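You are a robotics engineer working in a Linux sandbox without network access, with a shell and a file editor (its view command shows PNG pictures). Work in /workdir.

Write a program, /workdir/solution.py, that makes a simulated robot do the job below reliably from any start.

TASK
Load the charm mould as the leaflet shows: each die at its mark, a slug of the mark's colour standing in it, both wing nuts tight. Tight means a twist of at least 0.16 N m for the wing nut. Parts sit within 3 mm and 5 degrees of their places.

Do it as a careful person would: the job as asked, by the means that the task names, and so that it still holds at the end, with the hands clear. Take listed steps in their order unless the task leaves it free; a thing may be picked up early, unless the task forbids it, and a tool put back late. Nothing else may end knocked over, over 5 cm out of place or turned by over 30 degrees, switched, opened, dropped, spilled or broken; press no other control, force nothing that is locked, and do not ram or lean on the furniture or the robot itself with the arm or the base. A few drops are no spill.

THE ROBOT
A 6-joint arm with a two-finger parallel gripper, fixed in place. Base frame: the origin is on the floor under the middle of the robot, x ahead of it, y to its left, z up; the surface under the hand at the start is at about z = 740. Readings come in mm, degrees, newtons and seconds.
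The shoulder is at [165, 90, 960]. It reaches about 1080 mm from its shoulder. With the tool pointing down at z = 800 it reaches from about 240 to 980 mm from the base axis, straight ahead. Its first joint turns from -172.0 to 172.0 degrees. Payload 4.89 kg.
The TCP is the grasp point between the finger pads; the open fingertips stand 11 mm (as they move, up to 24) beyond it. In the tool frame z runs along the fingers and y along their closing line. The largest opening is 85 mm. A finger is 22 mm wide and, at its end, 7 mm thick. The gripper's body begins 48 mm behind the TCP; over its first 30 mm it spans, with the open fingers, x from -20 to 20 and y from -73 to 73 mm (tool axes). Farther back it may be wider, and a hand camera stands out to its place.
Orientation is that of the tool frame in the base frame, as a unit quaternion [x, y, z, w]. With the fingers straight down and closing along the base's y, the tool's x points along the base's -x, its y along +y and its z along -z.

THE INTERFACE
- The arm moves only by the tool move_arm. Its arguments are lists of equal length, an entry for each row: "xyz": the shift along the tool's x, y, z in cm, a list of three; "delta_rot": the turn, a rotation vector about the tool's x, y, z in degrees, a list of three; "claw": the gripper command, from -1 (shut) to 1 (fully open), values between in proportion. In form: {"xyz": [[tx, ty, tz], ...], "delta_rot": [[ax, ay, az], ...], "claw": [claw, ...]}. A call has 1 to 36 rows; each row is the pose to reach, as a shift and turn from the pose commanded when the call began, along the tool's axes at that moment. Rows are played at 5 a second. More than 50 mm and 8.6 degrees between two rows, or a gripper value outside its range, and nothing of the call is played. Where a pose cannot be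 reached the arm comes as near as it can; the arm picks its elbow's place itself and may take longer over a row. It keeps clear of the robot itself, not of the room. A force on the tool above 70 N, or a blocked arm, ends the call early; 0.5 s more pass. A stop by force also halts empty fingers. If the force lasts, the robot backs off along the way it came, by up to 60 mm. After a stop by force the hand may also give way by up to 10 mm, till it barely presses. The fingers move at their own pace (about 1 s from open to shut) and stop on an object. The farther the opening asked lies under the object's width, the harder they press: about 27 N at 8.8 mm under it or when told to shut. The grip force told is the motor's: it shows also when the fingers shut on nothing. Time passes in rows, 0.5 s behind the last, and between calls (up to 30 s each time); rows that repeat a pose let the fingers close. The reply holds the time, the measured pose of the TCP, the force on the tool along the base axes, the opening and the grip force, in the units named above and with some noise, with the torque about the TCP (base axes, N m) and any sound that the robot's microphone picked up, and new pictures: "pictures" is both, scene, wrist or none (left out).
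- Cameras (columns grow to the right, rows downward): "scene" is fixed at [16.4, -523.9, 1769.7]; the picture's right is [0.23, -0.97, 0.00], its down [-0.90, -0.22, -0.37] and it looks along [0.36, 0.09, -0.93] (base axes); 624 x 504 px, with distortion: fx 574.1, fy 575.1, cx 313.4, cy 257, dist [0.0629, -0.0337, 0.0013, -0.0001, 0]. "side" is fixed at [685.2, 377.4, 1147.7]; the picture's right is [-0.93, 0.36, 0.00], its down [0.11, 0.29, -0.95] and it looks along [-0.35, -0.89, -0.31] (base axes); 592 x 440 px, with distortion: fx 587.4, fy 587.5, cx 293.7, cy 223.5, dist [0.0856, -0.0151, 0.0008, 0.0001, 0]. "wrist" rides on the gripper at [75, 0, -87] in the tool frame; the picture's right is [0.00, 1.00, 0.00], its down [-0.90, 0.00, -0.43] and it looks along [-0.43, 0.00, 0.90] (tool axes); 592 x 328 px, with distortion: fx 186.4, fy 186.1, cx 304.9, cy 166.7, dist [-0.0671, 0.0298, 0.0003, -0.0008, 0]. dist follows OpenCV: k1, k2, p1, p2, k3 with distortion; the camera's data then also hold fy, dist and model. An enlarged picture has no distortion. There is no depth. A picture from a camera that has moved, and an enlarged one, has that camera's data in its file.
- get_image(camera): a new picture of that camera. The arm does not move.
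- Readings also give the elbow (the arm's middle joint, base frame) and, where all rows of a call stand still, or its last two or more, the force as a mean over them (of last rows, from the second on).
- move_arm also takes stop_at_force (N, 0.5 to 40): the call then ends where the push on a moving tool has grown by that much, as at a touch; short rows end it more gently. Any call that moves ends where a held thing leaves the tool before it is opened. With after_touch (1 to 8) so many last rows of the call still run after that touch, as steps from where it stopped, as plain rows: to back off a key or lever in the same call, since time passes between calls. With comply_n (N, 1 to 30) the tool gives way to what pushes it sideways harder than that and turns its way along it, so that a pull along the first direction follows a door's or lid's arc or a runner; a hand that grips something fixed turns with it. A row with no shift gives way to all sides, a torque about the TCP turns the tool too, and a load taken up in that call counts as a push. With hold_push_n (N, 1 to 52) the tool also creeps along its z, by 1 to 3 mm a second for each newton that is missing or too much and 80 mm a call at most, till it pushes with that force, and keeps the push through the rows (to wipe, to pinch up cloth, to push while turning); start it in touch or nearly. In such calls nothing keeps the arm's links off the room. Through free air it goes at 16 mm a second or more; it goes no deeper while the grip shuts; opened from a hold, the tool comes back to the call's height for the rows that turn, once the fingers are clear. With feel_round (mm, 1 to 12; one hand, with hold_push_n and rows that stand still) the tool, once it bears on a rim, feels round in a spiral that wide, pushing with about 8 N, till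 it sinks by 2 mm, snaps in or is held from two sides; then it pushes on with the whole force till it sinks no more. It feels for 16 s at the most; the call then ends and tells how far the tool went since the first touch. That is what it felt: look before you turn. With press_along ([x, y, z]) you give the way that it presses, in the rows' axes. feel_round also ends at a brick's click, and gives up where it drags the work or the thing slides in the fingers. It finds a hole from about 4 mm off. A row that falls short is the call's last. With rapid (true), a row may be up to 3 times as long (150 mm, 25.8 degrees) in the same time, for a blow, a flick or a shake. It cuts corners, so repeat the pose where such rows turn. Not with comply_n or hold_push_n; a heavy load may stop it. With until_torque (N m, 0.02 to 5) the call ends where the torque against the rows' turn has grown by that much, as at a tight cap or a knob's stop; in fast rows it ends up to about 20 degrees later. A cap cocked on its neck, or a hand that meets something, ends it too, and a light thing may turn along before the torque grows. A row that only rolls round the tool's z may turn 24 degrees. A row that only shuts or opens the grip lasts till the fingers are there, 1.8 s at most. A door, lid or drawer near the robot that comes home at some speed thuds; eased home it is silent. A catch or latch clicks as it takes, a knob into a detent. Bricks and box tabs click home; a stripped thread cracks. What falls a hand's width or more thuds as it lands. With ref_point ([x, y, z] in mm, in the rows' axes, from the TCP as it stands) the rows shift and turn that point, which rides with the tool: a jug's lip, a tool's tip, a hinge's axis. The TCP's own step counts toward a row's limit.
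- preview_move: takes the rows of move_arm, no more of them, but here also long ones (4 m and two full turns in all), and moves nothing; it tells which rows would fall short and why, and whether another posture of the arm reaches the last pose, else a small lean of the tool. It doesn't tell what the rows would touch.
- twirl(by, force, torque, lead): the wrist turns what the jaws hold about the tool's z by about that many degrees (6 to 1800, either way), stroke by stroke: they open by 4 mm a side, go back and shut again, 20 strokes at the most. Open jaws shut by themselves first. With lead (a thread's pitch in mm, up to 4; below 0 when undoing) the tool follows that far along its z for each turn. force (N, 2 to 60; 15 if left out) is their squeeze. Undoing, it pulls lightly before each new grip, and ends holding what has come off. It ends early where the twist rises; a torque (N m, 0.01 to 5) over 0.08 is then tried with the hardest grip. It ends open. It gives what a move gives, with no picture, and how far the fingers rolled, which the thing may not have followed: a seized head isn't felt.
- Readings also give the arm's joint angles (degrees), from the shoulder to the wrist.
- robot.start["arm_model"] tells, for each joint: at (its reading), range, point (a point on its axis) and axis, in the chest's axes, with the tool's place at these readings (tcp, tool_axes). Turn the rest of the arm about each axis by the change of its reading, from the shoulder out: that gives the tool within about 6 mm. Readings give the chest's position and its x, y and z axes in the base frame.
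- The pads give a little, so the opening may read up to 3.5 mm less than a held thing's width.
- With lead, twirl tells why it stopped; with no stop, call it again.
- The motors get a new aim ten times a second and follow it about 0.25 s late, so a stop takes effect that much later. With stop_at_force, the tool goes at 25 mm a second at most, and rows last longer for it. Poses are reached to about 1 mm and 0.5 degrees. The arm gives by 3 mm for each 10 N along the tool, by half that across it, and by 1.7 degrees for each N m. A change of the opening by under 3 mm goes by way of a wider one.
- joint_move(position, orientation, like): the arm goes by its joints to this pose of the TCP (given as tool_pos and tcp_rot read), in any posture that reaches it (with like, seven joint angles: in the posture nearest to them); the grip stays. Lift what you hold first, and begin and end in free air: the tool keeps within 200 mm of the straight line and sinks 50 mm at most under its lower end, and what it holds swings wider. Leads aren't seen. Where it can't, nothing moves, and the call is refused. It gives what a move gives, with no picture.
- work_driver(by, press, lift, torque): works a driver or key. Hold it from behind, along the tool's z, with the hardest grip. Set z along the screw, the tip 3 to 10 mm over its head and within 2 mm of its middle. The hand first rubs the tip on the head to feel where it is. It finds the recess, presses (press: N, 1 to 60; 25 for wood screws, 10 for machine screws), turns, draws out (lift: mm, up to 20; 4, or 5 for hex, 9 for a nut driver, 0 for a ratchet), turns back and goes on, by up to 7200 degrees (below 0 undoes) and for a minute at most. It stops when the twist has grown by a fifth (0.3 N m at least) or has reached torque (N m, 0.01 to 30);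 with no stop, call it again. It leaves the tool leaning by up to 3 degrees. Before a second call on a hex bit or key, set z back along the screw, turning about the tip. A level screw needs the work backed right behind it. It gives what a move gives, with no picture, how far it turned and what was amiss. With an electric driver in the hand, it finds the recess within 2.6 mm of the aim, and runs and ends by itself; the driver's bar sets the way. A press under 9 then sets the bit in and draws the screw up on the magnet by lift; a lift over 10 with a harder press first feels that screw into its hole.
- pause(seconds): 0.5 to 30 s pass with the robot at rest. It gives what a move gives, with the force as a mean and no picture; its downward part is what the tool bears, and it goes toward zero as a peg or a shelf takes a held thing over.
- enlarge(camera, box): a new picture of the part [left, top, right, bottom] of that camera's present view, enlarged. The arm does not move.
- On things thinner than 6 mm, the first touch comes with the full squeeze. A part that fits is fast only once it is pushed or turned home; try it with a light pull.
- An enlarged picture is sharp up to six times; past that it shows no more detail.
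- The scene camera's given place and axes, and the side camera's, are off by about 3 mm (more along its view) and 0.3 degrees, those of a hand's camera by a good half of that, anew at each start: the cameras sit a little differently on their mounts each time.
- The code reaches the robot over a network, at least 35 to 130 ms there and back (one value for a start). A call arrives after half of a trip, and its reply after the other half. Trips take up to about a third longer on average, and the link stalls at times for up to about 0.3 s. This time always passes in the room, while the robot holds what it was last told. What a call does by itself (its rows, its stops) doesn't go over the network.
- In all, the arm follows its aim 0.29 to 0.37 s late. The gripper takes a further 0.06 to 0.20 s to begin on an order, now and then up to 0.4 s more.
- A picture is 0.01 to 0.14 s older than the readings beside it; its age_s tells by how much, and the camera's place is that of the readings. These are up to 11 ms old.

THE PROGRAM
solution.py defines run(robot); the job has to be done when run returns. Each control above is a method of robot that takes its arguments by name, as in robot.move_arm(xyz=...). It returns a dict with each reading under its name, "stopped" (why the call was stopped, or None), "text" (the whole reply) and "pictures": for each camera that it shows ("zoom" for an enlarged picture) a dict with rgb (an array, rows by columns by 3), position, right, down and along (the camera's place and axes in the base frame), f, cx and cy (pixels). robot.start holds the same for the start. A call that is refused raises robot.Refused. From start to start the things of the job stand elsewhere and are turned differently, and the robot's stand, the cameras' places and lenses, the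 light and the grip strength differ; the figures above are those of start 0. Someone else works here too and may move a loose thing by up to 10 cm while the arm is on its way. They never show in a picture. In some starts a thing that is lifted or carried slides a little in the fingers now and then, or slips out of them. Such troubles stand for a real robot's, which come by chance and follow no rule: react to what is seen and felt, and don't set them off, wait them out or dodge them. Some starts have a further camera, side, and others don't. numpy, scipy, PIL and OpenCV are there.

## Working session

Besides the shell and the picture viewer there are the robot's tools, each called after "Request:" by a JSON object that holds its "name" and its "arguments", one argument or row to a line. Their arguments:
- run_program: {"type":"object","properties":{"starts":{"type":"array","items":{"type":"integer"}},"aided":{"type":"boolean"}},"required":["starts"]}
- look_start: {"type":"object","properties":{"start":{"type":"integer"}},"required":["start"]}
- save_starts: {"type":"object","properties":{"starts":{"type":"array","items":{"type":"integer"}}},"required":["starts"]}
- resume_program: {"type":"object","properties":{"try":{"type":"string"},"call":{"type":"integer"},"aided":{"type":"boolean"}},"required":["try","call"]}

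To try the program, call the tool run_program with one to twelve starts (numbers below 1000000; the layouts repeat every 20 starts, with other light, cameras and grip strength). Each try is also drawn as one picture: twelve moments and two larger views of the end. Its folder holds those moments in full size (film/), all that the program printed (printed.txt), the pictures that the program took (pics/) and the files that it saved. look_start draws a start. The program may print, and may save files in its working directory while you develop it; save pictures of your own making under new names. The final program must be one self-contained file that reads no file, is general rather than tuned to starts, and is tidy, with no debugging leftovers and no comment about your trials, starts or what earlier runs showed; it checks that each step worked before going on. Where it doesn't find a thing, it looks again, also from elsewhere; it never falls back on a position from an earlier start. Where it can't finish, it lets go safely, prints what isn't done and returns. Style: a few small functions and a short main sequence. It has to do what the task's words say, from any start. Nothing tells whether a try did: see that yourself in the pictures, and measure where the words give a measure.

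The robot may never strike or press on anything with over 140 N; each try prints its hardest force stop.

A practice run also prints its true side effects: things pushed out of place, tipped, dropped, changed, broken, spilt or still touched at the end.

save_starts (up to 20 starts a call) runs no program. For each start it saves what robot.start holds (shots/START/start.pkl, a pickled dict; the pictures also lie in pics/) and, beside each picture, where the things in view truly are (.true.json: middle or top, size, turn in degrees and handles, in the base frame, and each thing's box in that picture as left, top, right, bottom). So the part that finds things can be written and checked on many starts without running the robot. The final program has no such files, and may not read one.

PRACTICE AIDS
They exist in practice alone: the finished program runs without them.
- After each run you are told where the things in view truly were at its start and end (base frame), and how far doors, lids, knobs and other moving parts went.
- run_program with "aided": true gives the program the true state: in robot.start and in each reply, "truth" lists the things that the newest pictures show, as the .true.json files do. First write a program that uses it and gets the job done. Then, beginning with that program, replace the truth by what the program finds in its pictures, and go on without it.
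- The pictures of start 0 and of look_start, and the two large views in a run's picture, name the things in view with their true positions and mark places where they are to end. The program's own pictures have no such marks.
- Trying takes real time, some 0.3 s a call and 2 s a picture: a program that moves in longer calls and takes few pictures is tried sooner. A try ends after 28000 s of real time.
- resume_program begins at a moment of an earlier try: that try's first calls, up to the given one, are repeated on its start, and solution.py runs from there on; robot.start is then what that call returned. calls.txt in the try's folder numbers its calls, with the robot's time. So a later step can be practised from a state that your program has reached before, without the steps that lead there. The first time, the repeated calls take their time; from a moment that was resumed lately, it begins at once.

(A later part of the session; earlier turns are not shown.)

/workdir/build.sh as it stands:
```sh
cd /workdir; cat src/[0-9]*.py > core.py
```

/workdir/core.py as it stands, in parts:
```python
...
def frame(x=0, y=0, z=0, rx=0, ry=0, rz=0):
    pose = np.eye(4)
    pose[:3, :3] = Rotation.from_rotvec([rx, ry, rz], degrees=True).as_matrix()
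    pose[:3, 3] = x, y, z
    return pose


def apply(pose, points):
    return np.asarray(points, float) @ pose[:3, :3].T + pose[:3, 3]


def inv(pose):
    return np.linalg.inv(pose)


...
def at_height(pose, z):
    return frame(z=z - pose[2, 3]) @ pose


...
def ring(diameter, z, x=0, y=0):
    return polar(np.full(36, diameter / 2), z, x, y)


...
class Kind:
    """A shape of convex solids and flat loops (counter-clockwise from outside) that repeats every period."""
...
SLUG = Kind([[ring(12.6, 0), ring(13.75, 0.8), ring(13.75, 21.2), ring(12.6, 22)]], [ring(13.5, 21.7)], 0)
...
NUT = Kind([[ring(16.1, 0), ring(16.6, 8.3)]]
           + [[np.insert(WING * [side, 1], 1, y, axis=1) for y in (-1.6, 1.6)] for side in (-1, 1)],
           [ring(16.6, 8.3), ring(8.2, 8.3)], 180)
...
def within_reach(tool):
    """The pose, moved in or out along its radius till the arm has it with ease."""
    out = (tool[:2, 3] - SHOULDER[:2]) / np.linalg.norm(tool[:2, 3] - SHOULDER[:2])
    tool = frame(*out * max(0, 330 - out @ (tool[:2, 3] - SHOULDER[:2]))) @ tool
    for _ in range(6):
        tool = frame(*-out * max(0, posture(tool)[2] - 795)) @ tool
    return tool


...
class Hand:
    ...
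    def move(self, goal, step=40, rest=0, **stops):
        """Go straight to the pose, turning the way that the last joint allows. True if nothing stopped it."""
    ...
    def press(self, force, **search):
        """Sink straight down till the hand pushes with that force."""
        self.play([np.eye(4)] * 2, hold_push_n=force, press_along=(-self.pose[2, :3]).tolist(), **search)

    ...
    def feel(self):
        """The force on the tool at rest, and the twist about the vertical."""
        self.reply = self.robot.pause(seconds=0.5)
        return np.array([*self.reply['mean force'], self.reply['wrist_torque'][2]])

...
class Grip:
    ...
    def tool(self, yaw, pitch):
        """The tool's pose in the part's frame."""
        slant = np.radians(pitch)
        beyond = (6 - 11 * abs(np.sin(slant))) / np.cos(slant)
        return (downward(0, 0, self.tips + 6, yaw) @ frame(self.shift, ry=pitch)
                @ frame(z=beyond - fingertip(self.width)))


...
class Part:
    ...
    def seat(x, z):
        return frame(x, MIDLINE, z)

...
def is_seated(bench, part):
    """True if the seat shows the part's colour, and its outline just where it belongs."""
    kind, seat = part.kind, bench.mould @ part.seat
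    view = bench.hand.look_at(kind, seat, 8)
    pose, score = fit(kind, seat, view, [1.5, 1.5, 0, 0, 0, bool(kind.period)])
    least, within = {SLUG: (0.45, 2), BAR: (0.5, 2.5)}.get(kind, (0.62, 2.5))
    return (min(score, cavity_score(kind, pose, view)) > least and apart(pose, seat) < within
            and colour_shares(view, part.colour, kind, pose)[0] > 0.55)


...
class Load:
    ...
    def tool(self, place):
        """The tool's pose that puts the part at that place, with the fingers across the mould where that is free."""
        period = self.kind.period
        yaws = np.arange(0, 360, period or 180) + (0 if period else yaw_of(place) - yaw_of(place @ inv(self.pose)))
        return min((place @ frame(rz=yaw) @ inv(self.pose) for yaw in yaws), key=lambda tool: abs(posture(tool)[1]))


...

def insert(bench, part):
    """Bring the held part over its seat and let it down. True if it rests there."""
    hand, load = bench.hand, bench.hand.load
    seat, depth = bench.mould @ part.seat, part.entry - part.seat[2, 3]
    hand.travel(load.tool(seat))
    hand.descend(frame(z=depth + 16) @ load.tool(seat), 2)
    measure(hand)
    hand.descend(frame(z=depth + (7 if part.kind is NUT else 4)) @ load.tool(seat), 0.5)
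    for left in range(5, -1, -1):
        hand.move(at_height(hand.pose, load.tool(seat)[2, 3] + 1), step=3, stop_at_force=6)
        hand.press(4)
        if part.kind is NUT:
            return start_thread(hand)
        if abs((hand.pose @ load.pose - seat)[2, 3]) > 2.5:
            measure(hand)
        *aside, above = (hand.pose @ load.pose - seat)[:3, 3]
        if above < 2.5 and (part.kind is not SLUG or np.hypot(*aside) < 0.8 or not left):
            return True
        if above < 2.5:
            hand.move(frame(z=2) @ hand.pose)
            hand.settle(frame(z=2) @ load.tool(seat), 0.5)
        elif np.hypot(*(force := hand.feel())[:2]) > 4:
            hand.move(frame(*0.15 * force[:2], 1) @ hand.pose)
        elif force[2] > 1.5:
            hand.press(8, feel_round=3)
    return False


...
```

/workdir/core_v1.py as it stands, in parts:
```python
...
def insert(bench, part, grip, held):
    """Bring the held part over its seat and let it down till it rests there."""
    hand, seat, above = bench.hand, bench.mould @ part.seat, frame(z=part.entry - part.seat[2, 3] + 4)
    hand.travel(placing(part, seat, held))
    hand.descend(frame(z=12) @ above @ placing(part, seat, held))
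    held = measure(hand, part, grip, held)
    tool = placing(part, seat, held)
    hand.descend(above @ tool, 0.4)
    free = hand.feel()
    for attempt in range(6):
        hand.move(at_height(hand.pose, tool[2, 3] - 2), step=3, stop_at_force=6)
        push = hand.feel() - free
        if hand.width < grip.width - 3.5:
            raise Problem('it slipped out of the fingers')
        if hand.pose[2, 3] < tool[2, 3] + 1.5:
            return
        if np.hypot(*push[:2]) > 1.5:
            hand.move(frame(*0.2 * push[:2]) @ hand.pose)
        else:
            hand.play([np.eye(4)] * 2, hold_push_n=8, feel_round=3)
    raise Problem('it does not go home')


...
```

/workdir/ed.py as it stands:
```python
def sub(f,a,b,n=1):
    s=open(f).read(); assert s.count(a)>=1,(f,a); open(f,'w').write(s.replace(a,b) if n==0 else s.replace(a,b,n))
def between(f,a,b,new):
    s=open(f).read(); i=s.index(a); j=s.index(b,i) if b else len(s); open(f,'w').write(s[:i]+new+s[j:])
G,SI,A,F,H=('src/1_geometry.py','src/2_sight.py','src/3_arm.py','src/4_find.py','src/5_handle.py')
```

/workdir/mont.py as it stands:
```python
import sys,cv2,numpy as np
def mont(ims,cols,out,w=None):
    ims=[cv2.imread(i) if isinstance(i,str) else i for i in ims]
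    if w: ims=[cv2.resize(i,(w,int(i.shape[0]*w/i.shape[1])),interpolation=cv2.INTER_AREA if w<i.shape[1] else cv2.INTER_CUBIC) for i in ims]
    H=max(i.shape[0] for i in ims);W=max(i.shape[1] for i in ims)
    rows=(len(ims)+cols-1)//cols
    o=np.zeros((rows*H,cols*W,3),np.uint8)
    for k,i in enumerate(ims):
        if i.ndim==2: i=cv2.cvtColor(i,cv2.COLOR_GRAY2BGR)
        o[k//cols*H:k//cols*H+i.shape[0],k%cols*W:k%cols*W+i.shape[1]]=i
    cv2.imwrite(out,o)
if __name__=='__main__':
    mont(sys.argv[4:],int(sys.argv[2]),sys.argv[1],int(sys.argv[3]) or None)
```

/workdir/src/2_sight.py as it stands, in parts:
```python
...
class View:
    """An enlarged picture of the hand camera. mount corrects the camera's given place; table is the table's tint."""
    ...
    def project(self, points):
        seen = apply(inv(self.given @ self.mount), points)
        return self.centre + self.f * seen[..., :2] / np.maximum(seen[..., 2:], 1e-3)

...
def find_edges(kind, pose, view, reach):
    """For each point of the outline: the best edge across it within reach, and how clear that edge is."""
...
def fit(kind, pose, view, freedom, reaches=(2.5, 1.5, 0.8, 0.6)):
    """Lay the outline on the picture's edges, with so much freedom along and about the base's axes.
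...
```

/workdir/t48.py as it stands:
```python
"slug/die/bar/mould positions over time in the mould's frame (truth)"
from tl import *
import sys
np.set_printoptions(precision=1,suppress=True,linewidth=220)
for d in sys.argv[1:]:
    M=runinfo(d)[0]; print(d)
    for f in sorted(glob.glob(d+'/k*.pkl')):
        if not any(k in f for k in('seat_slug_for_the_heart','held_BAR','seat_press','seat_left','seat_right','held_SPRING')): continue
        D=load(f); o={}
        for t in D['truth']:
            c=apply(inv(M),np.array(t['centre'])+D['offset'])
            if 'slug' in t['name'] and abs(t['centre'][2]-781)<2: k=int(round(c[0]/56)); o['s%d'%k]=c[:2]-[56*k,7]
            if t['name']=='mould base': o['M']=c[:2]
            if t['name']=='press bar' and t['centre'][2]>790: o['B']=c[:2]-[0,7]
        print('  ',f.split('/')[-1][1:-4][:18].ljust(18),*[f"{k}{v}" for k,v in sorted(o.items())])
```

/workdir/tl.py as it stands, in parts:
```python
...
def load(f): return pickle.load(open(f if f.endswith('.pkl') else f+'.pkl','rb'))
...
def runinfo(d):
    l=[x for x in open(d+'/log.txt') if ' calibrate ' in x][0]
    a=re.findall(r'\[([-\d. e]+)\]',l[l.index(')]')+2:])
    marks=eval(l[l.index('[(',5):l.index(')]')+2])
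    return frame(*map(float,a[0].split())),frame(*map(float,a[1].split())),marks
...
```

```bash
cd /workdir && cat > t50.py <<'E'
"residuals of the slug model in lookout pictures, and bias against the truth along the tool's x"
from tl import *
R=[];E=[]
for f in sorted(glob.glob('runs/031_*/k*close_slug*.pkl')+glob.glob('runs/02[56]_*/k*close_slug*.pkl')):
    d=load(f)
    if d['tool'][2,3]>830 or d['tool'][2,2]>-0.99 or d['pose'] is None or d['pose'][2,3]>741: continue
    T=[t for t in d['truth'] if 'slug' in t['name'] and np.linalg.norm(np.array(t['centre'])+d['offset']-apply(d['pose'],[0,0,11]))<3 and t['tilt']<3]
    if not T: continue
    v=View(d['pic'],d['mount'],d.get('table',0)); P=d['pose']
    e=d['tool'][:3,:3].T@(apply(P,[0,0,11])-np.array(T[0]['centre'])-d['offset'])
    top=fit(Kind([],[ring(13.5,21.7)],0),P,v,[1,1,0,0,0,0],(0.8,0.6))[0]
    free=fit(SLUG,P,v,[1,1,2,0,0,0],(0.8,0.6))[0]
    E.append(np.r_[e,(d['tool'][:3,:3].T@(top-P)[:3,3])[:2],d['tool'][:3,:3].T@(free-P)[:3,3]])
    pts,found,across,clear=find_edges(SLUG,P,v,0.8)
    r=np.sum((found-v.project(apply(P,pts)))*across,axis=1)
    q=apply(P,pts)-P[:3,3]; ang=np.degrees(np.arctan2(q@d['tool'][:3,1],q@d['tool'][:3,0]))
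    R+=list(zip(pts[:,2],ang,r,clear))
E=np.array(E); print(len(E),'err(tool xyz), top-only shift, free shift'); print(E.mean(0)); print(E.std(0))
R=np.array(R)
for nm,sel in(('foot near',(R[:,0]<2)&(abs(R[:,1])<50)),('top near',(R[:,0]>20)&(abs(R[:,1])<50)),('top far',(R[:,0]>20)&(abs(R[:,1])>130)),('sides',(R[:,0]>3)&(R[:,0]<19))):
    print(nm,sel.sum(),np.median(R[sel,2]).round(2),R[sel,3].mean().round(2))
E
python3 t50.py
```

```text
71 err(tool xyz), top-only shift, free shift
[ 0.49 -0.01 -0.01  0.1   0.    0.16 -0.   -0.29]
[0.47 0.4  0.03 0.06 0.04 0.3  0.01 0.53]
foot near 1065 -0.2 0.95
top near 1048 -0.01 0.91
top far 2110 0.07 0.99
sides 2840 0.11 0.97
```

```bash
cd /workdir && cat > t51.py <<'E'
from tl import *
import collections
E=collections.defaultdict(list)
for f in sorted(glob.glob('runs/031_*/k*close_*.pkl')+glob.glob('runs/02[56]_*/k*close_*.pkl')):
    d=load(f)
    if d['tool'][2,3]>830 or d['tool'][2,2]>-0.99 or d['pose'] is None or d['pose'][2,3]>741: continue
    k=[k for k in('slug','spring','nut','bar','die') if k in f.split('close')[1]][0]
    T=[t for t in d['truth'] if k in t['name'] and np.linalg.norm((np.array(t['centre'])+d['offset']-d['pose'][:3,3])[:2])<3 and t['tilt']<3]
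    if not T: continue
    E[k].append(np.r_[(d['tool'][:3,:3].T@(d['pose'][:3,3]-np.array(T[0]['centre'])-d['offset']))[:2],d['tool'][2,3]-740,T[0]['centre'][2]])
for k,e in E.items(): e=np.array(e); print(k,len(e),e.mean(0),e.std(0))
E
python3 t51.py; grep -h " calibrate " runs/031_*/log.txt | sed 's/.*)\] //' | cut -c1-130; python3 - <<'E'
import json,glob
for f in glob.glob('/workdir/shots/0/pics/*wrist*.true.json')+glob.glob('/workdir/shots/0/pics/*scene*.true.json'):
    t=json.load(open(f)); t=t if isinstance(t,list) else list(t.values())[0]
    for x in t:
        if 'slug' in x['name']: print(x); break
E
```

```text
die 82 [  0.4   -0.11  67.38 751.  ] [0.47 0.31 0.53 0.  ]
slug 71 [  0.5   -0.01  69.33 751.  ] [0.47 0.4  0.52 0.  ]
bar 29 [ -0.1   -0.03  66.94 749.  ] [0.3  0.47 0.58 0.  ]
spring 44 [  0.28  -0.07  72.14 752.  ] [0.42 0.35 0.54 0.  ]
nut 44 [ -0.28  -0.16  66.62 750.  ] [0.29 0.35 0.46 0.  ]
[ 422.98 -501.08  739.62   -0.     -0.   -135.25] mount [-0.13 -0.93  0.08  0.03 -0.03 -0.03] cpu 0.8
[ 528.43 -535.74  740.01   -0.     -0.   -134.61] mount [-0.28 -0.11  0.36 -0.08  0.18 -0.22] cpu 0.9
[552.86  44.13 739.77  -0.    -0.   -90.07] mount [ 0.65 -3.12  1.15 -0.16 -0.12 -0.02] cpu 0.9
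[552.29  45.02 740.23  -0.    -0.   -90.11] mount [-0.44  0.25  0.67  0.03  0.1   0.14] cpu 0.7
[ 603.29 -104.58  739.84   -0.     -0.    -90.33] mount [-2.35  0.32  1.34  0.11 -0.19  0.28] cpu 0.7
[602.44  94.98 739.85  -0.    -0.   -90.37] mount [ 0.5  -0.79  0.98 -0.01 -0.08  0.19] cpu 0.8
[ 457.79 -466.21  739.91   -0.     -0.   -135.27] mount [ 1.01 -2.28  2.76 -0.24 -0.16  0.1 ] cpu 0.8
[602.83  45.62 740.36  -0.    -0.   -90.19] mount [ 2.58  0.46 -2.51 -0.01  0.06  0.01] cpu 0.7
[ 493.81 -430.06  740.18   -0.     -0.   -134.96] mount [-0.07 -1.48 -1.06 -0.14  0.27 -0.01] cpu 0.9
[ 528.2  -464.75  740.38   -0.     -0.   -134.91] mount [ 0.43  0.93 -1.67 -0.15 -0.06 -0.23] cpu 0.7Traceback (most recent call last):
  File "<stdin>", line 4, in <module>
TypeError: 'float' object is not iterable
```

```bash
cd /workdir && python3 - <<'E'
from ed import *
sub(H,'''def insert(bench, part):''','''def centre(hand, seat):
    """Ease the held slug off its die and let it down again till it stands in the middle of its seat."""
    for _ in range(15):
        aside = (hand.pose @ frame(-0.45) @ hand.load.pose - seat)[:2, 3]  # seen aslant, a slug seems that much nearer
        if np.hypot(*aside) < 0.6:
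            return
        hand.move(frame(*-aside / 2, 6) @ hand.pose)
        hand.press(4)


def insert(bench, part):''')
sub(H,"    for left in range(5, -1, -1):\n","    for _ in range(6):\n")
between(H,"        *aside, above = ","        elif force[2] > 1.5:",'''        if (hand.pose @ load.pose - seat)[2, 3] < 2.5:
            if part.kind is SLUG:
                centre(hand, seat)
            return True
        force = hand.feel()
        if np.hypot(*force[:2]) > 4:
            hand.move(frame(*0.15 * force[:2], 1) @ hand.pose)
''')
sub(F,"{SLUG: (0.45, 2),","{SLUG: (0.45, 1.8),")
E
sh build.sh; awk 'length>120' core.py; sed -n '/^def centre/,/^# ---/p' core.py; cp devsol.py solution.py; cat devsol.py
```

```text
def centre(hand, seat):
    """Ease the held slug off its die and let it down again till it stands in the middle of its seat."""
    for _ in range(15):
        aside = (hand.pose @ frame(-0.45) @ hand.load.pose - seat)[:2, 3]  # seen aslant, a slug seems that much nearer
        if np.hypot(*aside) < 0.6:
            return
        hand.move(frame(*-aside / 2, 6) @ hand.pose)
        hand.press(4)


def insert(bench, part):
    """Bring the held part over its seat and let it down. True if it rests there."""
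    hand, load = bench.hand, bench.hand.load
    seat, depth = bench.mould @ part.seat, part.entry - part.seat[2, 3]
    hand.travel(load.tool(seat))
    hand.descend(frame(z=depth + 16) @ load.tool(seat), 2)
    measure(hand)
    hand.descend(frame(z=depth + (7 if part.kind is NUT else 4)) @ load.tool(seat), 0.5)
    for _ in range(6):
        hand.move(at_height(hand.pose, load.tool(seat)[2, 3] + 1), step=3, stop_at_force=6)
        hand.press(4)
        if part.kind is NUT:
            return start_thread(hand)
        if abs((hand.pose @ load.pose - seat)[2, 3]) > 2.5:
            measure(hand)
        if (hand.pose @ load.pose - seat)[2, 3] < 2.5:
            if part.kind is SLUG:
                centre(hand, seat)
            return True
        force = hand.feel()
        if np.hypot(*force[:2]) > 4:
            hand.move(frame(*0.15 * force[:2], 1) @ hand.pose)
        elif force[2] > 1.5:
            hand.press(8, feel_round=3)
    return False


# ---------------------------------------------------------------- the wing nuts
import sys; sys.path.insert(0,"/workdir")
from devrun import run
```

Request:
{"name": "run_program", "arguments": {
  "starts": [713,711,401,604,607],
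  "aided": true
}}

```text
start 713: the program ran to its end; ended at 1189 s after 600 calls; force stops 0; side effects: none; picture: runs/035_start713/film.png
truly, at the start (base frame, mm): flower die middle [475.0, 213.0, 751.0], turned -161.0 degrees; plastic slug middle [430.0, -264.0, 751.0], turned -20.0 degrees; star die middle [349.0, 72.0, 751.0], turned 76.0 degrees; plastic slug middle [546.0, -213.0, 751.0], turned 147.0 degrees; heart die middle [609.0, 185.0, 751.0], turned -172.0 degrees; plastic slug middle [458.0, -92.0, 751.0], turned -93.0 degrees; press bar middle [750.0, -8.0, 749.0], turned 92.0 degrees; die spring middle [689.0, -341.0, 752.0], turned -117.0 degrees; die spring middle [714.0, -215.0, 752.0], turned 148.0 degrees; wing nut middle [665.0, -115.0, 750.0], turned -99.0 degrees; wing nut middle [590.0, -271.0, 750.0], turned -37.0 degrees; mould base middle [553.0, -5.0, 792.0], turned -90.0 degrees; leaflet middle [893.0, 39.0, 873.0], turned -90.0 degrees; tall stem middle [750.0, 303.0, 818.0], turned -90.0 degrees
truly, at the end (base frame, mm): flower die middle [559.0, 52.0, 765.0], turned -90.0 degrees; plastic slug middle [560.0, 52.0, 781.0], turned -51.0 degrees; star die middle [559.0, -4.0, 765.0], turned -90.0 degrees; plastic slug middle [560.0, -3.0, 781.0], turned 101.0 degrees; heart die middle [560.0, -60.0, 765.0], turned -90.0 degrees; plastic slug middle [560.0, -60.0, 781.0], turned -151.0 degrees; press bar middle [559.0, -4.0, 801.0], turned 90.0 degrees; die spring middle [560.0, -104.0, 822.0], turned -156.0 degrees; die spring middle [559.0, 96.0, 822.0], turned -7.0 degrees; wing nut middle [560.0, -104.0, 846.0], turned -89.0 degrees; wing nut middle [559.0, 96.0, 846.0], turned 90.0 degrees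; mould base middle [553.0, -4.0, 792.0], turned -90.0 degrees; leaflet middle [893.0, 39.0, 873.0], turned -90.0 degrees
The mould is loaded and both wing nuts are tight.

start 711: the program ran to its end; ended at 1240 s after 629 calls; force stops 0; side effects: none; picture: runs/035_start711/film.png
truly, at the start (base frame, mm): flower die middle [639.0, 195.0, 751.0], turned -12.0 degrees; plastic slug middle [622.0, -244.0, 751.0], turned 116.0 degrees; star die middle [539.0, 249.0, 751.0], turned -96.0 degrees; plastic slug middle [570.0, -218.0, 751.0], turned -10.0 degrees; heart die middle [733.0, 285.0, 751.0], turned 162.0 degrees; plastic slug middle [442.0, -73.0, 751.0], turned 28.0 degrees; press bar middle [762.0, 77.0, 749.0], turned -102.0 degrees; die spring middle [621.0, -179.0, 752.0], turned 62.0 degrees; die spring middle [534.0, -288.0, 752.0], turned -39.0 degrees; wing nut middle [688.0, -145.0, 750.0], turned -18.0 degrees; wing nut middle [654.0, -335.0, 750.0], turned -81.0 degrees; mould base middle [603.0, -5.0, 792.0], turned -90.0 degrees
truly, at the end (base frame, mm): flower die middle [611.0, 52.0, 765.0], turned -90.0 degrees; plastic slug middle [612.0, 52.0, 781.0], turned 33.0 degrees; star die middle [611.0, -4.0, 765.0], turned -90.0 degrees; plastic slug middle [612.0, -4.0, 781.0], turned -83.0 degrees; heart die middle [611.0, -61.0, 765.0], turned -90.0 degrees; plastic slug middle [611.0, -60.0, 781.0], turned -10.0 degrees; press bar middle [610.0, -4.0, 801.0], turned 90.0 degrees; die spring middle [610.0, 96.0, 822.0], turned 2.0 degrees; die spring middle [610.0, -105.0, 822.0], turned -83.0 degrees; wing nut middle [611.0, 96.0, 846.0], turned 90.0 degrees; wing nut middle [611.0, -104.0, 846.0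], turned -90.0 degrees; mould base middle [604.0, -4.0, 792.0], turned -90.0 degrees; leaflet middle [951.0, 85.0, 873.0], turned -92.0 degrees
heart die: it is not where it was seen
The mould is loaded and both wing nuts are tight.

start 401: the program ran to its end; ended at 1552 s after 804 calls; force stops 0; side effects: none; picture: runs/035_start401/film.png
truly, at the start (base frame, mm): flower die middle [791.0, -393.0, 751.0], turned -26.0 degrees; plastic slug middle [298.0, -639.0, 751.0], turned -172.0 degrees; star die middle [702.0, -324.0, 751.0], turned -20.0 degrees; plastic slug middle [536.0, -713.0, 751.0], turned 116.0 degrees; heart die middle [791.0, -495.0, 751.0], turned 85.0 degrees; plastic slug middle [475.0, -714.0, 751.0], turned 104.0 degrees; press bar middle [660.0, -630.0, 749.0], turned -111.0 degrees; die spring middle [402.0, -537.0, 752.0], turned 137.0 degrees; die spring middle [526.0, -433.0, 752.0], turned 15.0 degrees; wing nut middle [433.0, -887.0, 750.0], turned 0.0 degrees; wing nut middle [433.0, -684.0, 750.0], turned 30.0 degrees; mould base middle [529.0, -536.0, 792.0], turned -135.0 degrees; flower centre middle [764.0, -269.0, 746.0], turned -135.0 degrees
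truly, at the end (base frame, mm): flower die middle [574.0, -502.0, 765.0], turned -135.0 degrees; plastic slug middle [575.0, -503.0, 781.0], turned 122.0 degrees; star die middle [534.0, -542.0, 765.0], turned -135.0 degrees; plastic slug middle [534.0, -543.0, 781.0], turned 41.0 degrees; heart die middle [494.0, -582.0, 765.0], turned -134.0 degrees; plastic slug middle [495.0, -583.0, 781.0], turned 35.0 degrees; press bar middle [534.0, -542.0, 801.0], turned -135.0 degrees; die spring middle [604.0, -471.0, 822.0], turned 79.0 degrees; die spring middle [463.0, -613.0, 822.0], turned -68.0 degrees; wing nut middle [463.0, -613.0, 846.0], turned -140.0 degrees; wing nut middle [605.0, -472.0, 846.0], turned 44.0 degrees; mould base middle [529.0, -537.0, 792.0], turned -135.0 degrees; leaflet middle [707.0, -846.0, 873.0], turned -134.0 degrees
heart die: it slipped out of the fingers
heart die: the fingers did not shut on it
heart die: the hand met something on its way down
The mould is loaded and both wing nuts are tight.

start 604: the program ran to its end; ended at 1190 s after 613 calls; force stops 0; side effects: none; picture: runs/035_start604/film.png
truly, at the start (base frame, mm): flower die middle [613.0, 188.0, 751.0], turned -33.0 degrees; plastic slug middle [590.0, -344.0, 751.0], turned -101.0 degrees; star die middle [538.0, 86.0, 751.0], turned -15.0 degrees; plastic slug middle [545.0, -373.0, 751.0], turned -67.0 degrees; heart die middle [655.0, 118.0, 751.0], turned 84.0 degrees; plastic slug middle [580.0, -286.0, 751.0], turned -12.0 degrees; press bar middle [750.0, -147.0, 749.0], turned -116.0 degrees; die spring middle [524.0, -243.0, 752.0], turned 117.0 degrees; die spring middle [523.0, -182.0, 752.0], turned 21.0 degrees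; wing nut middle [743.0, -316.0, 750.0], turned -129.0 degrees; wing nut middle [718.0, -411.0, 750.0], turned 39.0 degrees; mould base middle [603.0, -105.0, 792.0], turned -90.0 degrees; leaflet middle [933.0, -96.0, 873.0], turned -91.0 degrees; tall stem middle [800.0, 203.0, 818.0], turned -90.0 degrees; flower centre middle [580.0, 250.0, 746.0], turned -90.0 degrees; ladybird middle [650.0, 250.0, 746.0], turned -60.0 degrees
truly, at the end (base frame, mm): flower die middle [610.0, -50.0, 765.0], turned -90.0 degrees; plastic slug middle [612.0, -51.0, 781.0], turned -147.0 degrees; star die middle [610.0, -105.0, 765.0], turned -90.0 degrees; plastic slug middle [612.0, -105.0, 781.0], turned -124.0 degrees; heart die middle [611.0, -162.0, 765.0], turned -90.0 degrees; plastic slug middle [612.0, -160.0, 781.0], turned -28.0 degrees; press bar middle [610.0, -106.0, 801.0], turned 90.0 degrees; die spring middle [610.0, -5.0, 822.0], turned 22.0 degrees; die spring middle [610.0, -205.0, 822.0], turned -111.0 degrees; wing nut middle [611.0, -206.0, 846.0], turned 88.0 degrees; wing nut middle [611.0, -6.0, 846.0], turned -91.0 degrees; mould base middle [604.0, -106.0, 792.0], turned -90.0 degrees; leaflet middle [933.0, -96.0, 873.0], turned -91.0 degrees
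flower die: it is not where it was seen
The mould is loaded and both wing nuts are tight.

start 607: the program ran to its end; ended at 1194 s after 600 calls; force stops 0; side effects: none; picture: runs/035_start607/film.png
truly, at the start (base frame, mm): flower die middle [642.0, 240.0, 751.0], turned -115.0 degrees; plastic slug middle [589.0, -114.0, 751.0], turned -7.0 degrees; star die middle [416.0, 257.0, 751.0], turned 176.0 degrees; plastic slug middle [562.0, -161.0, 751.0], turned -172.0 degrees; heart die middle [727.0, 235.0, 751.0], turned 124.0 degrees; plastic slug middle [528.0, -189.0, 751.0], turned -160.0 degrees; press bar middle [708.0, 44.0, 749.0], turned -77.0 degrees; die spring middle [545.0, -274.0, 752.0], turned 179.0 degrees; die spring middle [603.0, -154.0, 752.0], turned 166.0 degrees; wing nut middle [808.0, -97.0, 750.0], turned -63.0 degrees; wing nut middle [800.0, -150.0, 750.0], turned -178.0 degrees; mould base middle [603.0, 45.0, 792.0], turned -90.0 degrees
truly, at the end (base frame, mm): flower die middle [611.0, 100.0, 765.0], turned -90.0 degrees; plastic slug middle [612.0, 100.0, 781.0], turned -9.0 degrees; star die middle [611.0, 44.0, 765.0], turned -91.0 degrees; plastic slug middle [611.0, 44.0, 781.0], turned 125.0 degrees; heart die middle [611.0, -11.0, 765.0], turned -90.0 degrees; plastic slug middle [612.0, -12.0, 781.0], turned 148.0 degrees; press bar middle [611.0, 44.0, 801.0], turned -90.0 degrees; die spring middle [610.0, 144.0, 822.0], turned -45.0 degrees; die spring middle [611.0, -56.0, 822.0], turned 110.0 degrees; wing nut middle [611.0, -56.0, 846.0], turned -90.0 degrees; wing nut middle [611.0, 144.0, 846.0], turned -90.0 degrees; mould base middle [604.0, 44.0, 792.0], turned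 -90.0 degrees; leaflet middle [951.0, 2.0, 873.0], turned -87.0 degrees
flower die: it is not where it was seen
slug for the heart: it slipped out of the fingers
The mould is loaded and both wing nuts are tight.
```

```bash
cd /workdir; sed -i "s#runs/031_\*#runs/035_*#" t49.py && python3 t49.py | cut -c1-100; python3 t48.py runs/035_start604 | head -9; grep " calibrate " runs/035_start604/log.txt | sed 's/.*)\] //'; grep "is_seated slug" runs/035_start604/log.txt | cut -c1-150
```

```text
401 320 15 before [-0.49 -0.03] opened [-0.49 -0.03] seen [-0.63  0.17] F [0.2, -0.06, -0.3] toolx [
401 355 4 before [-0.35  0.04] opened [-0.35  0.04] seen [0.19 0.27] F [-0.08, 0.66, 3.96] toolx [-1
401 396 17 before [-0.68  0.2 ] opened [-0.68  0.2 ] seen [0.02 0.72] F [0.33, -0.39, -0.03] toolx [
604 181 6 before [-0.39  0.26] opened [-0.39  0.26] seen [-0.3   0.42] F [0.18, 0.2, -0.13] toolx [-
604 213 8 before [0.28 0.18] opened [0.28 0.08] seen [-0.31 -0.16] F [0.05, -0.14, 0.01] toolx [-1. 
604 240 5 before [-1.03 -0.09] opened [-1.03 -0.09] seen [-0.37 -0.08] F [-0.07, -0.08, 0.13] toolx 
607 153 5 before [-0.02 -0.47] opened [-0.02 -0.47] seen [0.38 0.05] F [0.06, -0.23, -0.14] toolx [-
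607 176 3 before [-0.22  0.31] opened [-0.22  0.21] seen [ 0.34 -0.24] F [-0.28, 0.06, 1.41] toolx [
607 258 3 before [-0.37 -0.08] opened [-0.37 -0.08] seen [0.95 0.42] F [-0.36, 0.03, 3.15] toolx [-1
711 204 7 before [-0.58  0.09] opened [-0.58 -0.01] seen [-0.24  0.55] F [-0.45, 0.3, 4.23] toolx [-
711 235 7 before [-0.41 -0.15] opened [-0.41 -0.15] seen [-0.05 -0.3 ] F [0.31, 0.24, 0.05] toolx [-
711 279 19 before [-0.33  0.23] opened [-0.33  0.13] seen [ 0.35 -0.02] F [0.05, 0.17, 0.16] toolx [
713 178 6 before [-0.16 -0.03] opened [-0.16 -0.13] seen [-0.33 -0.36] F [0.09, 0.17, -0.09] toolx [
713 211 10 before [-0.4  -0.02] opened [-0.4  -0.02] seen [-0.99 -0.17] F [0.26, 0.2, -0.1] toolx [-
713 248 12 before [-0.36  0.26] opened [-0.46  0.16] seen [-0.57 -0.12] F [0.14, 0.15, 0.29] toolx [
[-0.37  0.05 -0.37  0.01 -0.1   0.08] [0.28 0.2  0.28 0.18 0.47 0.32]
seen-before [0.26 0.03] [0.51 0.35]
seen-opened [0.27 0.07] [0.5  0.33]
runs/035_start604
   0246_seat_slug_for M[0.2 0.1] s-1[ 0.2 -0.1] s0[0.2 0.1] s1[-0.8  0.3]
   0271_held_BAR      B[1.2 0.1] M[0.2 0.1] s-1[ 0.2 -0.1] s0[0.2 0.1] s1[-0.8  0.3]
   0280_seat_press_ba B[0.2 0.1] M[0.2 0.1] s-1[ 0.2 -0.1] s0[0.2 0.1] s1[0.2 0.3]
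   0299_held_SPRING   B[0.1 0.1] M[0.2 0.1] s-1[ 0.1 -0.1] s0[0.1 0.1] s1[0.1 0.3]
   0309_held_SPRING   B[0.1 0.1] M[0.2 0.1] s-1[ 0.1 -0.1] s0[0.1 0.1] s1[0.1 0.3]
   0319_seat_left_spr B[1.1 1.1] M[1.2 1.1] s-1[2.1 0.9] s0[0.1 2.1] s1[-0.9  2.3]
   0336_held_SPRING   B[1.1 1.1] M[1.2 1.1] s-1[2.1 0.9] s0[0.1 2.1] s1[-0.9  2.3]
   0346_seat_right_sp B[1.1 1.1] M[1.2 1.1] s-1[2.1 0.9] s0[0.1 2.1] s1[-0.9  2.3]
[ 603.3  -104.59  739.99   -0.     -0.    -90.19] mount [-0.13  0.09  3.89 -0.12 -0.03  0.11] cpu 1.0
[187] is_seated slug for the flower True 0.72 [-0.3   0.42  0.    0.    0.    0.  ] truth plastic slug d=[ 0.54  0.32 -0.05] yaw -0.2 tilt 0 est 0.0 c
[219] is_seated slug for the star True 0.76 [-0.31 -0.16  0.    0.    0.   -0.  ] truth plastic slug d=[-0.43  0.73 -0.04] yaw -0.2 tilt 0 est 0.0 cpu
[220] is_seated slug for the flower True 0.72 [ 0.12  0.28  0.    0.    0.   -0.  ] truth plastic slug d=[ 0.17  0.3  -0.04] yaw -0.2 tilt 0 est 0.0 c
[246] is_seated slug for the heart True 0.75 [-0.37 -0.08  0.    0.    0.   -0.  ] truth plastic slug d=[-0.22 -0.55 -0.03] yaw -0.2 tilt 0 est 0.0 cp
[247] is_seated slug for the flower True 0.74 [ 0.13  0.27  0.    0.    0.   -0.  ] truth plastic slug d=[ 0.5  -0.06 -0.02] yaw -0.2 tilt 0 est 0.0 c
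[248] is_seated slug for the star True 0.76 [-0.34 -0.14  0.    0.    0.   -0.  ] truth plastic slug d=[-0.1   0.42 -0.02] yaw -0.2 tilt 0 est 0.0 cpu
```

```bash
cd /workdir && cat > lg.py <<'E'
import re,sys
L=open(sys.argv[1]+'/log.txt').read().split('\n'); lo,hi=map(int,sys.argv[2:4])
for l in L:
    m=re.match(r'\s*\[(\d+)\]',l)
    if m and lo<=int(m.group(1))<=hi: print(re.sub(r"'press_along.*?\]|T\[.*?\]|move_arm|stop_at_|_push_n|j6 \S+| t\d\S+",'',l)[:135])
E
python3 lg.py runs/035_start711 262 280; python3 lg.py runs/035_start604 298 316
```

```text
    [262]  1 {'force': 8} [610.3, -60.3, 812.6]  F[-0.6, 0.7, -0.1]  g14.0 
    [263]  1 {'force': 8} [610.4, -59.2, 814.3]  F[0.2, 0.7, -0.2]  g14.0 
    [264]  1 {'force': 8} [609.9, -60.2, 814.4]  F[0.1, -1.3, -0.4]  g14.0 
    [265]  1 {'force': 8} [610.2, -60.4, 813.2]  F[0.3, 1.1, -0.2]  g14.0 
    [266]  1 {'force': 8} [611.0, -59.3, 813.2]  F[0.1, -0.2, -0.1]  g14.0 
    [267]  1 {'force': 8} [610.3, -60.4, 814.3]  F[-0.2, 0.0, -0.4]  g14.0 
    [268]  4 {'force': 6} [610.5, -59.9, 804.7]  F[0.3, -0.2, -0.7]  g14.0 
    [269]  2 {'hold': 4, } [610.4, -59.8, 804.1]  F[0.79, -0.33, 2.32]  g14.0 
    [270]  1 {} [609.4, -58.8, 807.2]  F[-0.1, 0.6, 0.1]  g14.0 
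    [271]  2 {'hold': 4, } [609.3, -58.8, 804.5]  F[-0.07, -0.17, -0.32]  g14.0 
    [272]  1 {} [610.1, -59.6, 810.5]  F[0.3, 0.8, -0.1]  g14.0 
    [273]  2 {'hold': 4, } [609.9, -59.5, 808.6]  F[-0.09, -0.03, -0.11]  g14.0 
    [274]  1 {} [611.1, -58.3, 814.2]  F[0.0, 0.9, 0.0]  g14.0 
    [275]  2 {'hold': 4, } [611.2, -58.2, 811.5]  F[0.35, -0.27, -0.23]  g14.0 
    [276]  1 {} [611.3, -59.6, 817.4]  F[0.7, 0.3, 0.1]  g14.0 
    [277]  2 {'hold': 4, } [611.6, -59.9, 815.1]  F[-0.07, -0.19, 0.39]  g14.0 
    [278]  1 {} [610.3, -59.1, 819.8]  F[-0.6, -0.7, -0.6]  g14.0 
    [279]  2 {'hold': 4, } [610.5, -59.1, 817.6]  F[0.05, 0.17, 0.16]  g14.0 
[279] insert slug for the heart True cpu 0.3
    [280]  2 {} [610.4, -59.1, 817.5]  F[-0.05, 0.23, 0.08]  g22.5 
    [298]  3 {'force': 8} [608.4, -5.3, 892.4]  F[-0.2, 0.1, -0.8]  g20.0 
[299] measure SPRING change [-0.3  0.   0.2  0. ] 0.87 truth die spring d=[-0.41 -0.07  0.14] yaw -0.3 tilt 0 est 0.3
    [300]  1 {'force': 8} [609.9, -5.7, 880.4]  F[0.0, 0.2, -0.6]  g20.0 
    [301]  1 {'force': 8} [610.0, -4.5, 879.4]  F[-0.1, 0.0, 0.3]  g20.0 
    [302]  1 {'force': 8} [610.6, -6.0, 880.1]  F[-0.4, 0.3, -0.3]  g20.0 
    [303]  1 {'force': 8} [610.2, -4.6, 880.1]  F[-0.2, 0.0, -0.5]  g20.0 
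    [304]  1 {'force': 8} [609.1, -4.3, 879.2]  F[0.0, 0.3, 0.5]  g20.0 
    [305]  1 {'force': 8} [609.5, -5.5, 880.3]  F[-0.1, 0.1, -0.8]  g20.0 
    [306]  1 {'force': 8} [610.7, -6.0, 880.2]  F[0.6, -0.5, 0.0]  g20.0 
    [307]  13 {'force': 6} [610.5, -5.7, 854.2]  F[-1.0, 0.8, 0.0]  g20.0 stopped in row 12: the force on the tool changed by as much a
    [308]  2 {'hold': 4, } [610.6, -5.6, 854.1]  F[-0.33, 0.38, 2.92]  g20.0 
[309] measure SPRING change [-0.   0.  -1.1  0. ] 0.81 truth die spring d=[-0.19  0.64 -0.06] yaw -0.3 tilt 1 est 0.3
    [310] pause 0 {'seconds': 0.5} [610.5, -5.6, 851.6]  F[-0.23, 0.24, 2.52]  g20.0 
    [311]  2 {'hold': 8, , 'feel_round': 3} [611.1, -3.3, 837.0]  F[-0.62, 1.73, 6.75]  g18.2 stopped in row 2: it sank and bears again
    [312]  2 {'force': 6} [611.6, -3.0, 839.5]  F[0.6, -4.1, -0.8]  g18.2 
    [313]  2 {'hold': 4, } [611.4, -3.2, 838.4]  F[-0.68, -2.45, 1.77]  g18.2 
[313] insert left spring True cpu 0.4
    [314]  2 {} [611.4, -3.3, 838.8]  F[-0.11, -0.01, 0.01]  g27.5 
    [315]  3 {} [610.5, -1.9, 857.2]  F[-0.5, 0.6, 0.7]  g27.5 
    [316]  2 {} [612.1, -0.4, 926.6]  F[-0.4, 0.2, -0.7]  g27.5 
```

```bash
cd /workdir && python3 - <<'E'
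from ed import *
sub(H,'''def centre(hand, seat):''','''def lower(hand, seat):
    """Let the held part down till it bears on something."""
    hand.move(at_height(hand.pose, hand.load.tool(seat)[2, 3] + 1), step=3, stop_at_force=6)
    hand.press(4)


def centre(hand, seat):''')
sub(H,'''        hand.move(frame(*-aside / 2, 6) @ hand.pose)
        hand.press(4)
''','''        hand.move(frame(*-aside / 2, 6) @ hand.pose)
        lower(hand, seat)
''')
sub(H,'''        hand.move(at_height(hand.pose, load.tool(seat)[2, 3] + 1), step=3, stop_at_force=6)
        hand.press(4)
        if part.kind is NUT''','''        lower(hand, seat)
        if part.kind is NUT''')
E
sh build.sh; cat > t52.py <<'E'
"spring insertions: course, and how far the slugs moved against the mould"
from tl import *
np.set_printoptions(precision=1,suppress=True)
def slugs(f,M):
    D=load(f); o={}; m=None
    for t in D['truth']:
        c=apply(inv(M),np.array(t['centre'])+D['offset'])
        if 'slug' in t['name'] and abs(t['centre'][2]-781)<2: k=int(round(c[0]/56)); o[k]=c[:2]-[56*k,7]
        if t['name']=='mould base': m=c[:2]
    return o,m
for d in sorted(glob.glob('runs/031_*')+glob.glob('runs/035_*')):
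    M=runinfo(d)[0]; L=open(d+'/log.txt').read().split('\n'); K=sorted(glob.glob(d+'/k*.pkl')); num=lambda f:int(f.split('/k')[1][:4])
    for i,l in enumerate(L):
        m=re.match(r'\[(\d+)\] insert (.*spring|press bar) True',l)
        if not m: continue
        n=int(m.group(1)); j=i
        while not ("'stop_at_force': 6" in L[j] and int(L[j].split()[2])>5): j-=1
        seq=[]
        for q in L[j:i]:
            c=re.match(r'\s+\[\d+\] (\w+) \d+ (\{.*?\}) t\S+ (\[.*?\]) j6 \S+ F(\[.*?\])',q)
            if c and c.group(1)!='pause': seq.append(('R' if 'feel' in c.group(2) else 'p' if 'hold' in c.group(2) else 'm')+f"{eval(c.group(3))[2]-800:.0f}/{np.hypot(*eval(c.group(4))[:2]):.0f}")
        a=[f for f in K if num(f)<n and 'held' in f][-1]; b=[f for f in K if num(f)>n and 'seat' in f][0]
        (s0,m0),(s1,m1)=slugs(a,M),slugs(b,M)
        mv=[np.linalg.norm(s1[k]-m1-s0[k]+m0) for k in s0 if k in s1] if m0 is not None and m1 is not None else []
        print(d[5:8],d[-3:],m.group(2)[:5],' '.join(seq),'|',np.round(mv,1))
E
python3 t52.py
```

```text
031 400 press m22/2 p22/3 | [0. 0. 1.]
031 400 left  m55/1 p55/3 R40/3 m41/0 p40/1 | [0. 0. 1.]
031 400 right m44/1 p42/0 | [0. 0. 0.]
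031 401 press m20/1 p19/2 | [0. 0. 1.]
031 401 left  m44/1 p41/1 | [0. 0. 0.]
031 401 right m55/1 p54/1 R40/2 m41/0 p40/0 | [0. 0. 1.]
031 402 press m20/0 p19/1 | [0. 0. 0.]
031 402 left  m42/1 p40/0 | [0. 0. 1.]
031 402 right m55/1 p53/0 m43/0 p41/0 | [0. 0. 1.]
031 403 press m33/2 p30/3 m20/4 p20/4 | [0. 0. 0.]
031 403 left  m42/0 p40/0 | [0. 0. 0.]
031 403 right m43/1 p41/0 | [0. 0. 0.]
031 404 press m21/1 p20/0 | [1. 0. 0.]
031 404 left  m63/2 p62/3 R48/4 m49/1 p48/1 | [1. 1. 0.]
031 404 right m42/1 p41/1 | [0. 0. 1.]
031 405 press m19/1 p19/0 | [0. 0. 0.]
031 405 left  m55/1 p52/1 m42/1 p41/0 | [0. 0. 0.]
031 405 right m55/1 p52/0 m42/0 p41/0 | [0. 0. 0.]
031 406 press m20/3 p19/2 | [1. 0. 0.]
031 406 left  m43/1 p41/0 | [0. 1. 0.]
031 406 right m54/1 p51/1 m42/3 p41/3 | [0. 0. 0.]
031 407 press m20/1 p19/1 | [0. 0. 0.]
031 407 left  m55/1 p53/3 m43/2 p41/1 | [0. 0. 0.]
031 407 right m42/3 p40/1 | [0. 0. 0.]
031 408 press m19/1 p19/0 | [0. 0. 0.]
031 408 left  m55/0 p55/3 R40/2 m41/1 p41/0 | [1. 0. 0.]
031 408 right m44/0 p41/0 | [0. 0. 0.]
031 409 press m20/1 p20/1 | [1. 0. 0.]
031 409 left  m55/1 p53/1 m43/3 p42/2 | [0. 0. 0.]
031 409 right m54/1 p54/1 R40/1 m41/0 p40/0 | [0. 0. 0.]
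035 401 press m19/1 p19/0 | [0. 0. 1.]
035 401 left  m41/0 p40/0 | [1. 0. 0.]
035 401 right m55/3 p55/5 m55/1 m55/0 p55/1 R40/1 m41/1 p41/0 | [0. 0. 0.]
035 604 press m20/1 p19/0 | [0. 0. 1.]
035 604 left  m54/1 p54/1 R37/2 m40/4 p38/3 | [1.  1.4 2.2]
035 604 right m43/3 p41/2 | [0. 0. 0.]
035 607 press m19/0 p18/1 | [0. 0. 0.]
035 607 left  m42/0 p40/0 | [0. 0. 0.]
035 607 right m54/0 p54/1 R40/1 m41/0 p40/1 | [0. 0. 0.]
035 711 press m20/4 p19/3 | [0. 0. 0.]
035 711 left  m54/1 p51/0 m42/1 p40/1 | [0. 0. 0.]
035 711 right m43/0 p40/0 | [0. 0. 0.]
035 713 press m31/4 p29/4 m28/5 m22/3 p20/4 | [0. 0. 0.]
035 713 left  m42/1 p40/0 | [0. 0. 0.]
035 713 right m42/1 p41/1 | [0. 0. 0.]
```

```bash
cd /workdir && python3 - <<'E'
from ed import *
sub(H,'''    for _ in range(6):
        lower(hand, seat)''','''    for attempt in range(6):
        lower(hand, seat)''')
sub(H,"hand.press(8, feel_round=3)","hand.press(5, feel_round=1.5 + attempt / 2)")
E
sh build.sh; awk 'length>120' core.py
```

```text
(no output)
```

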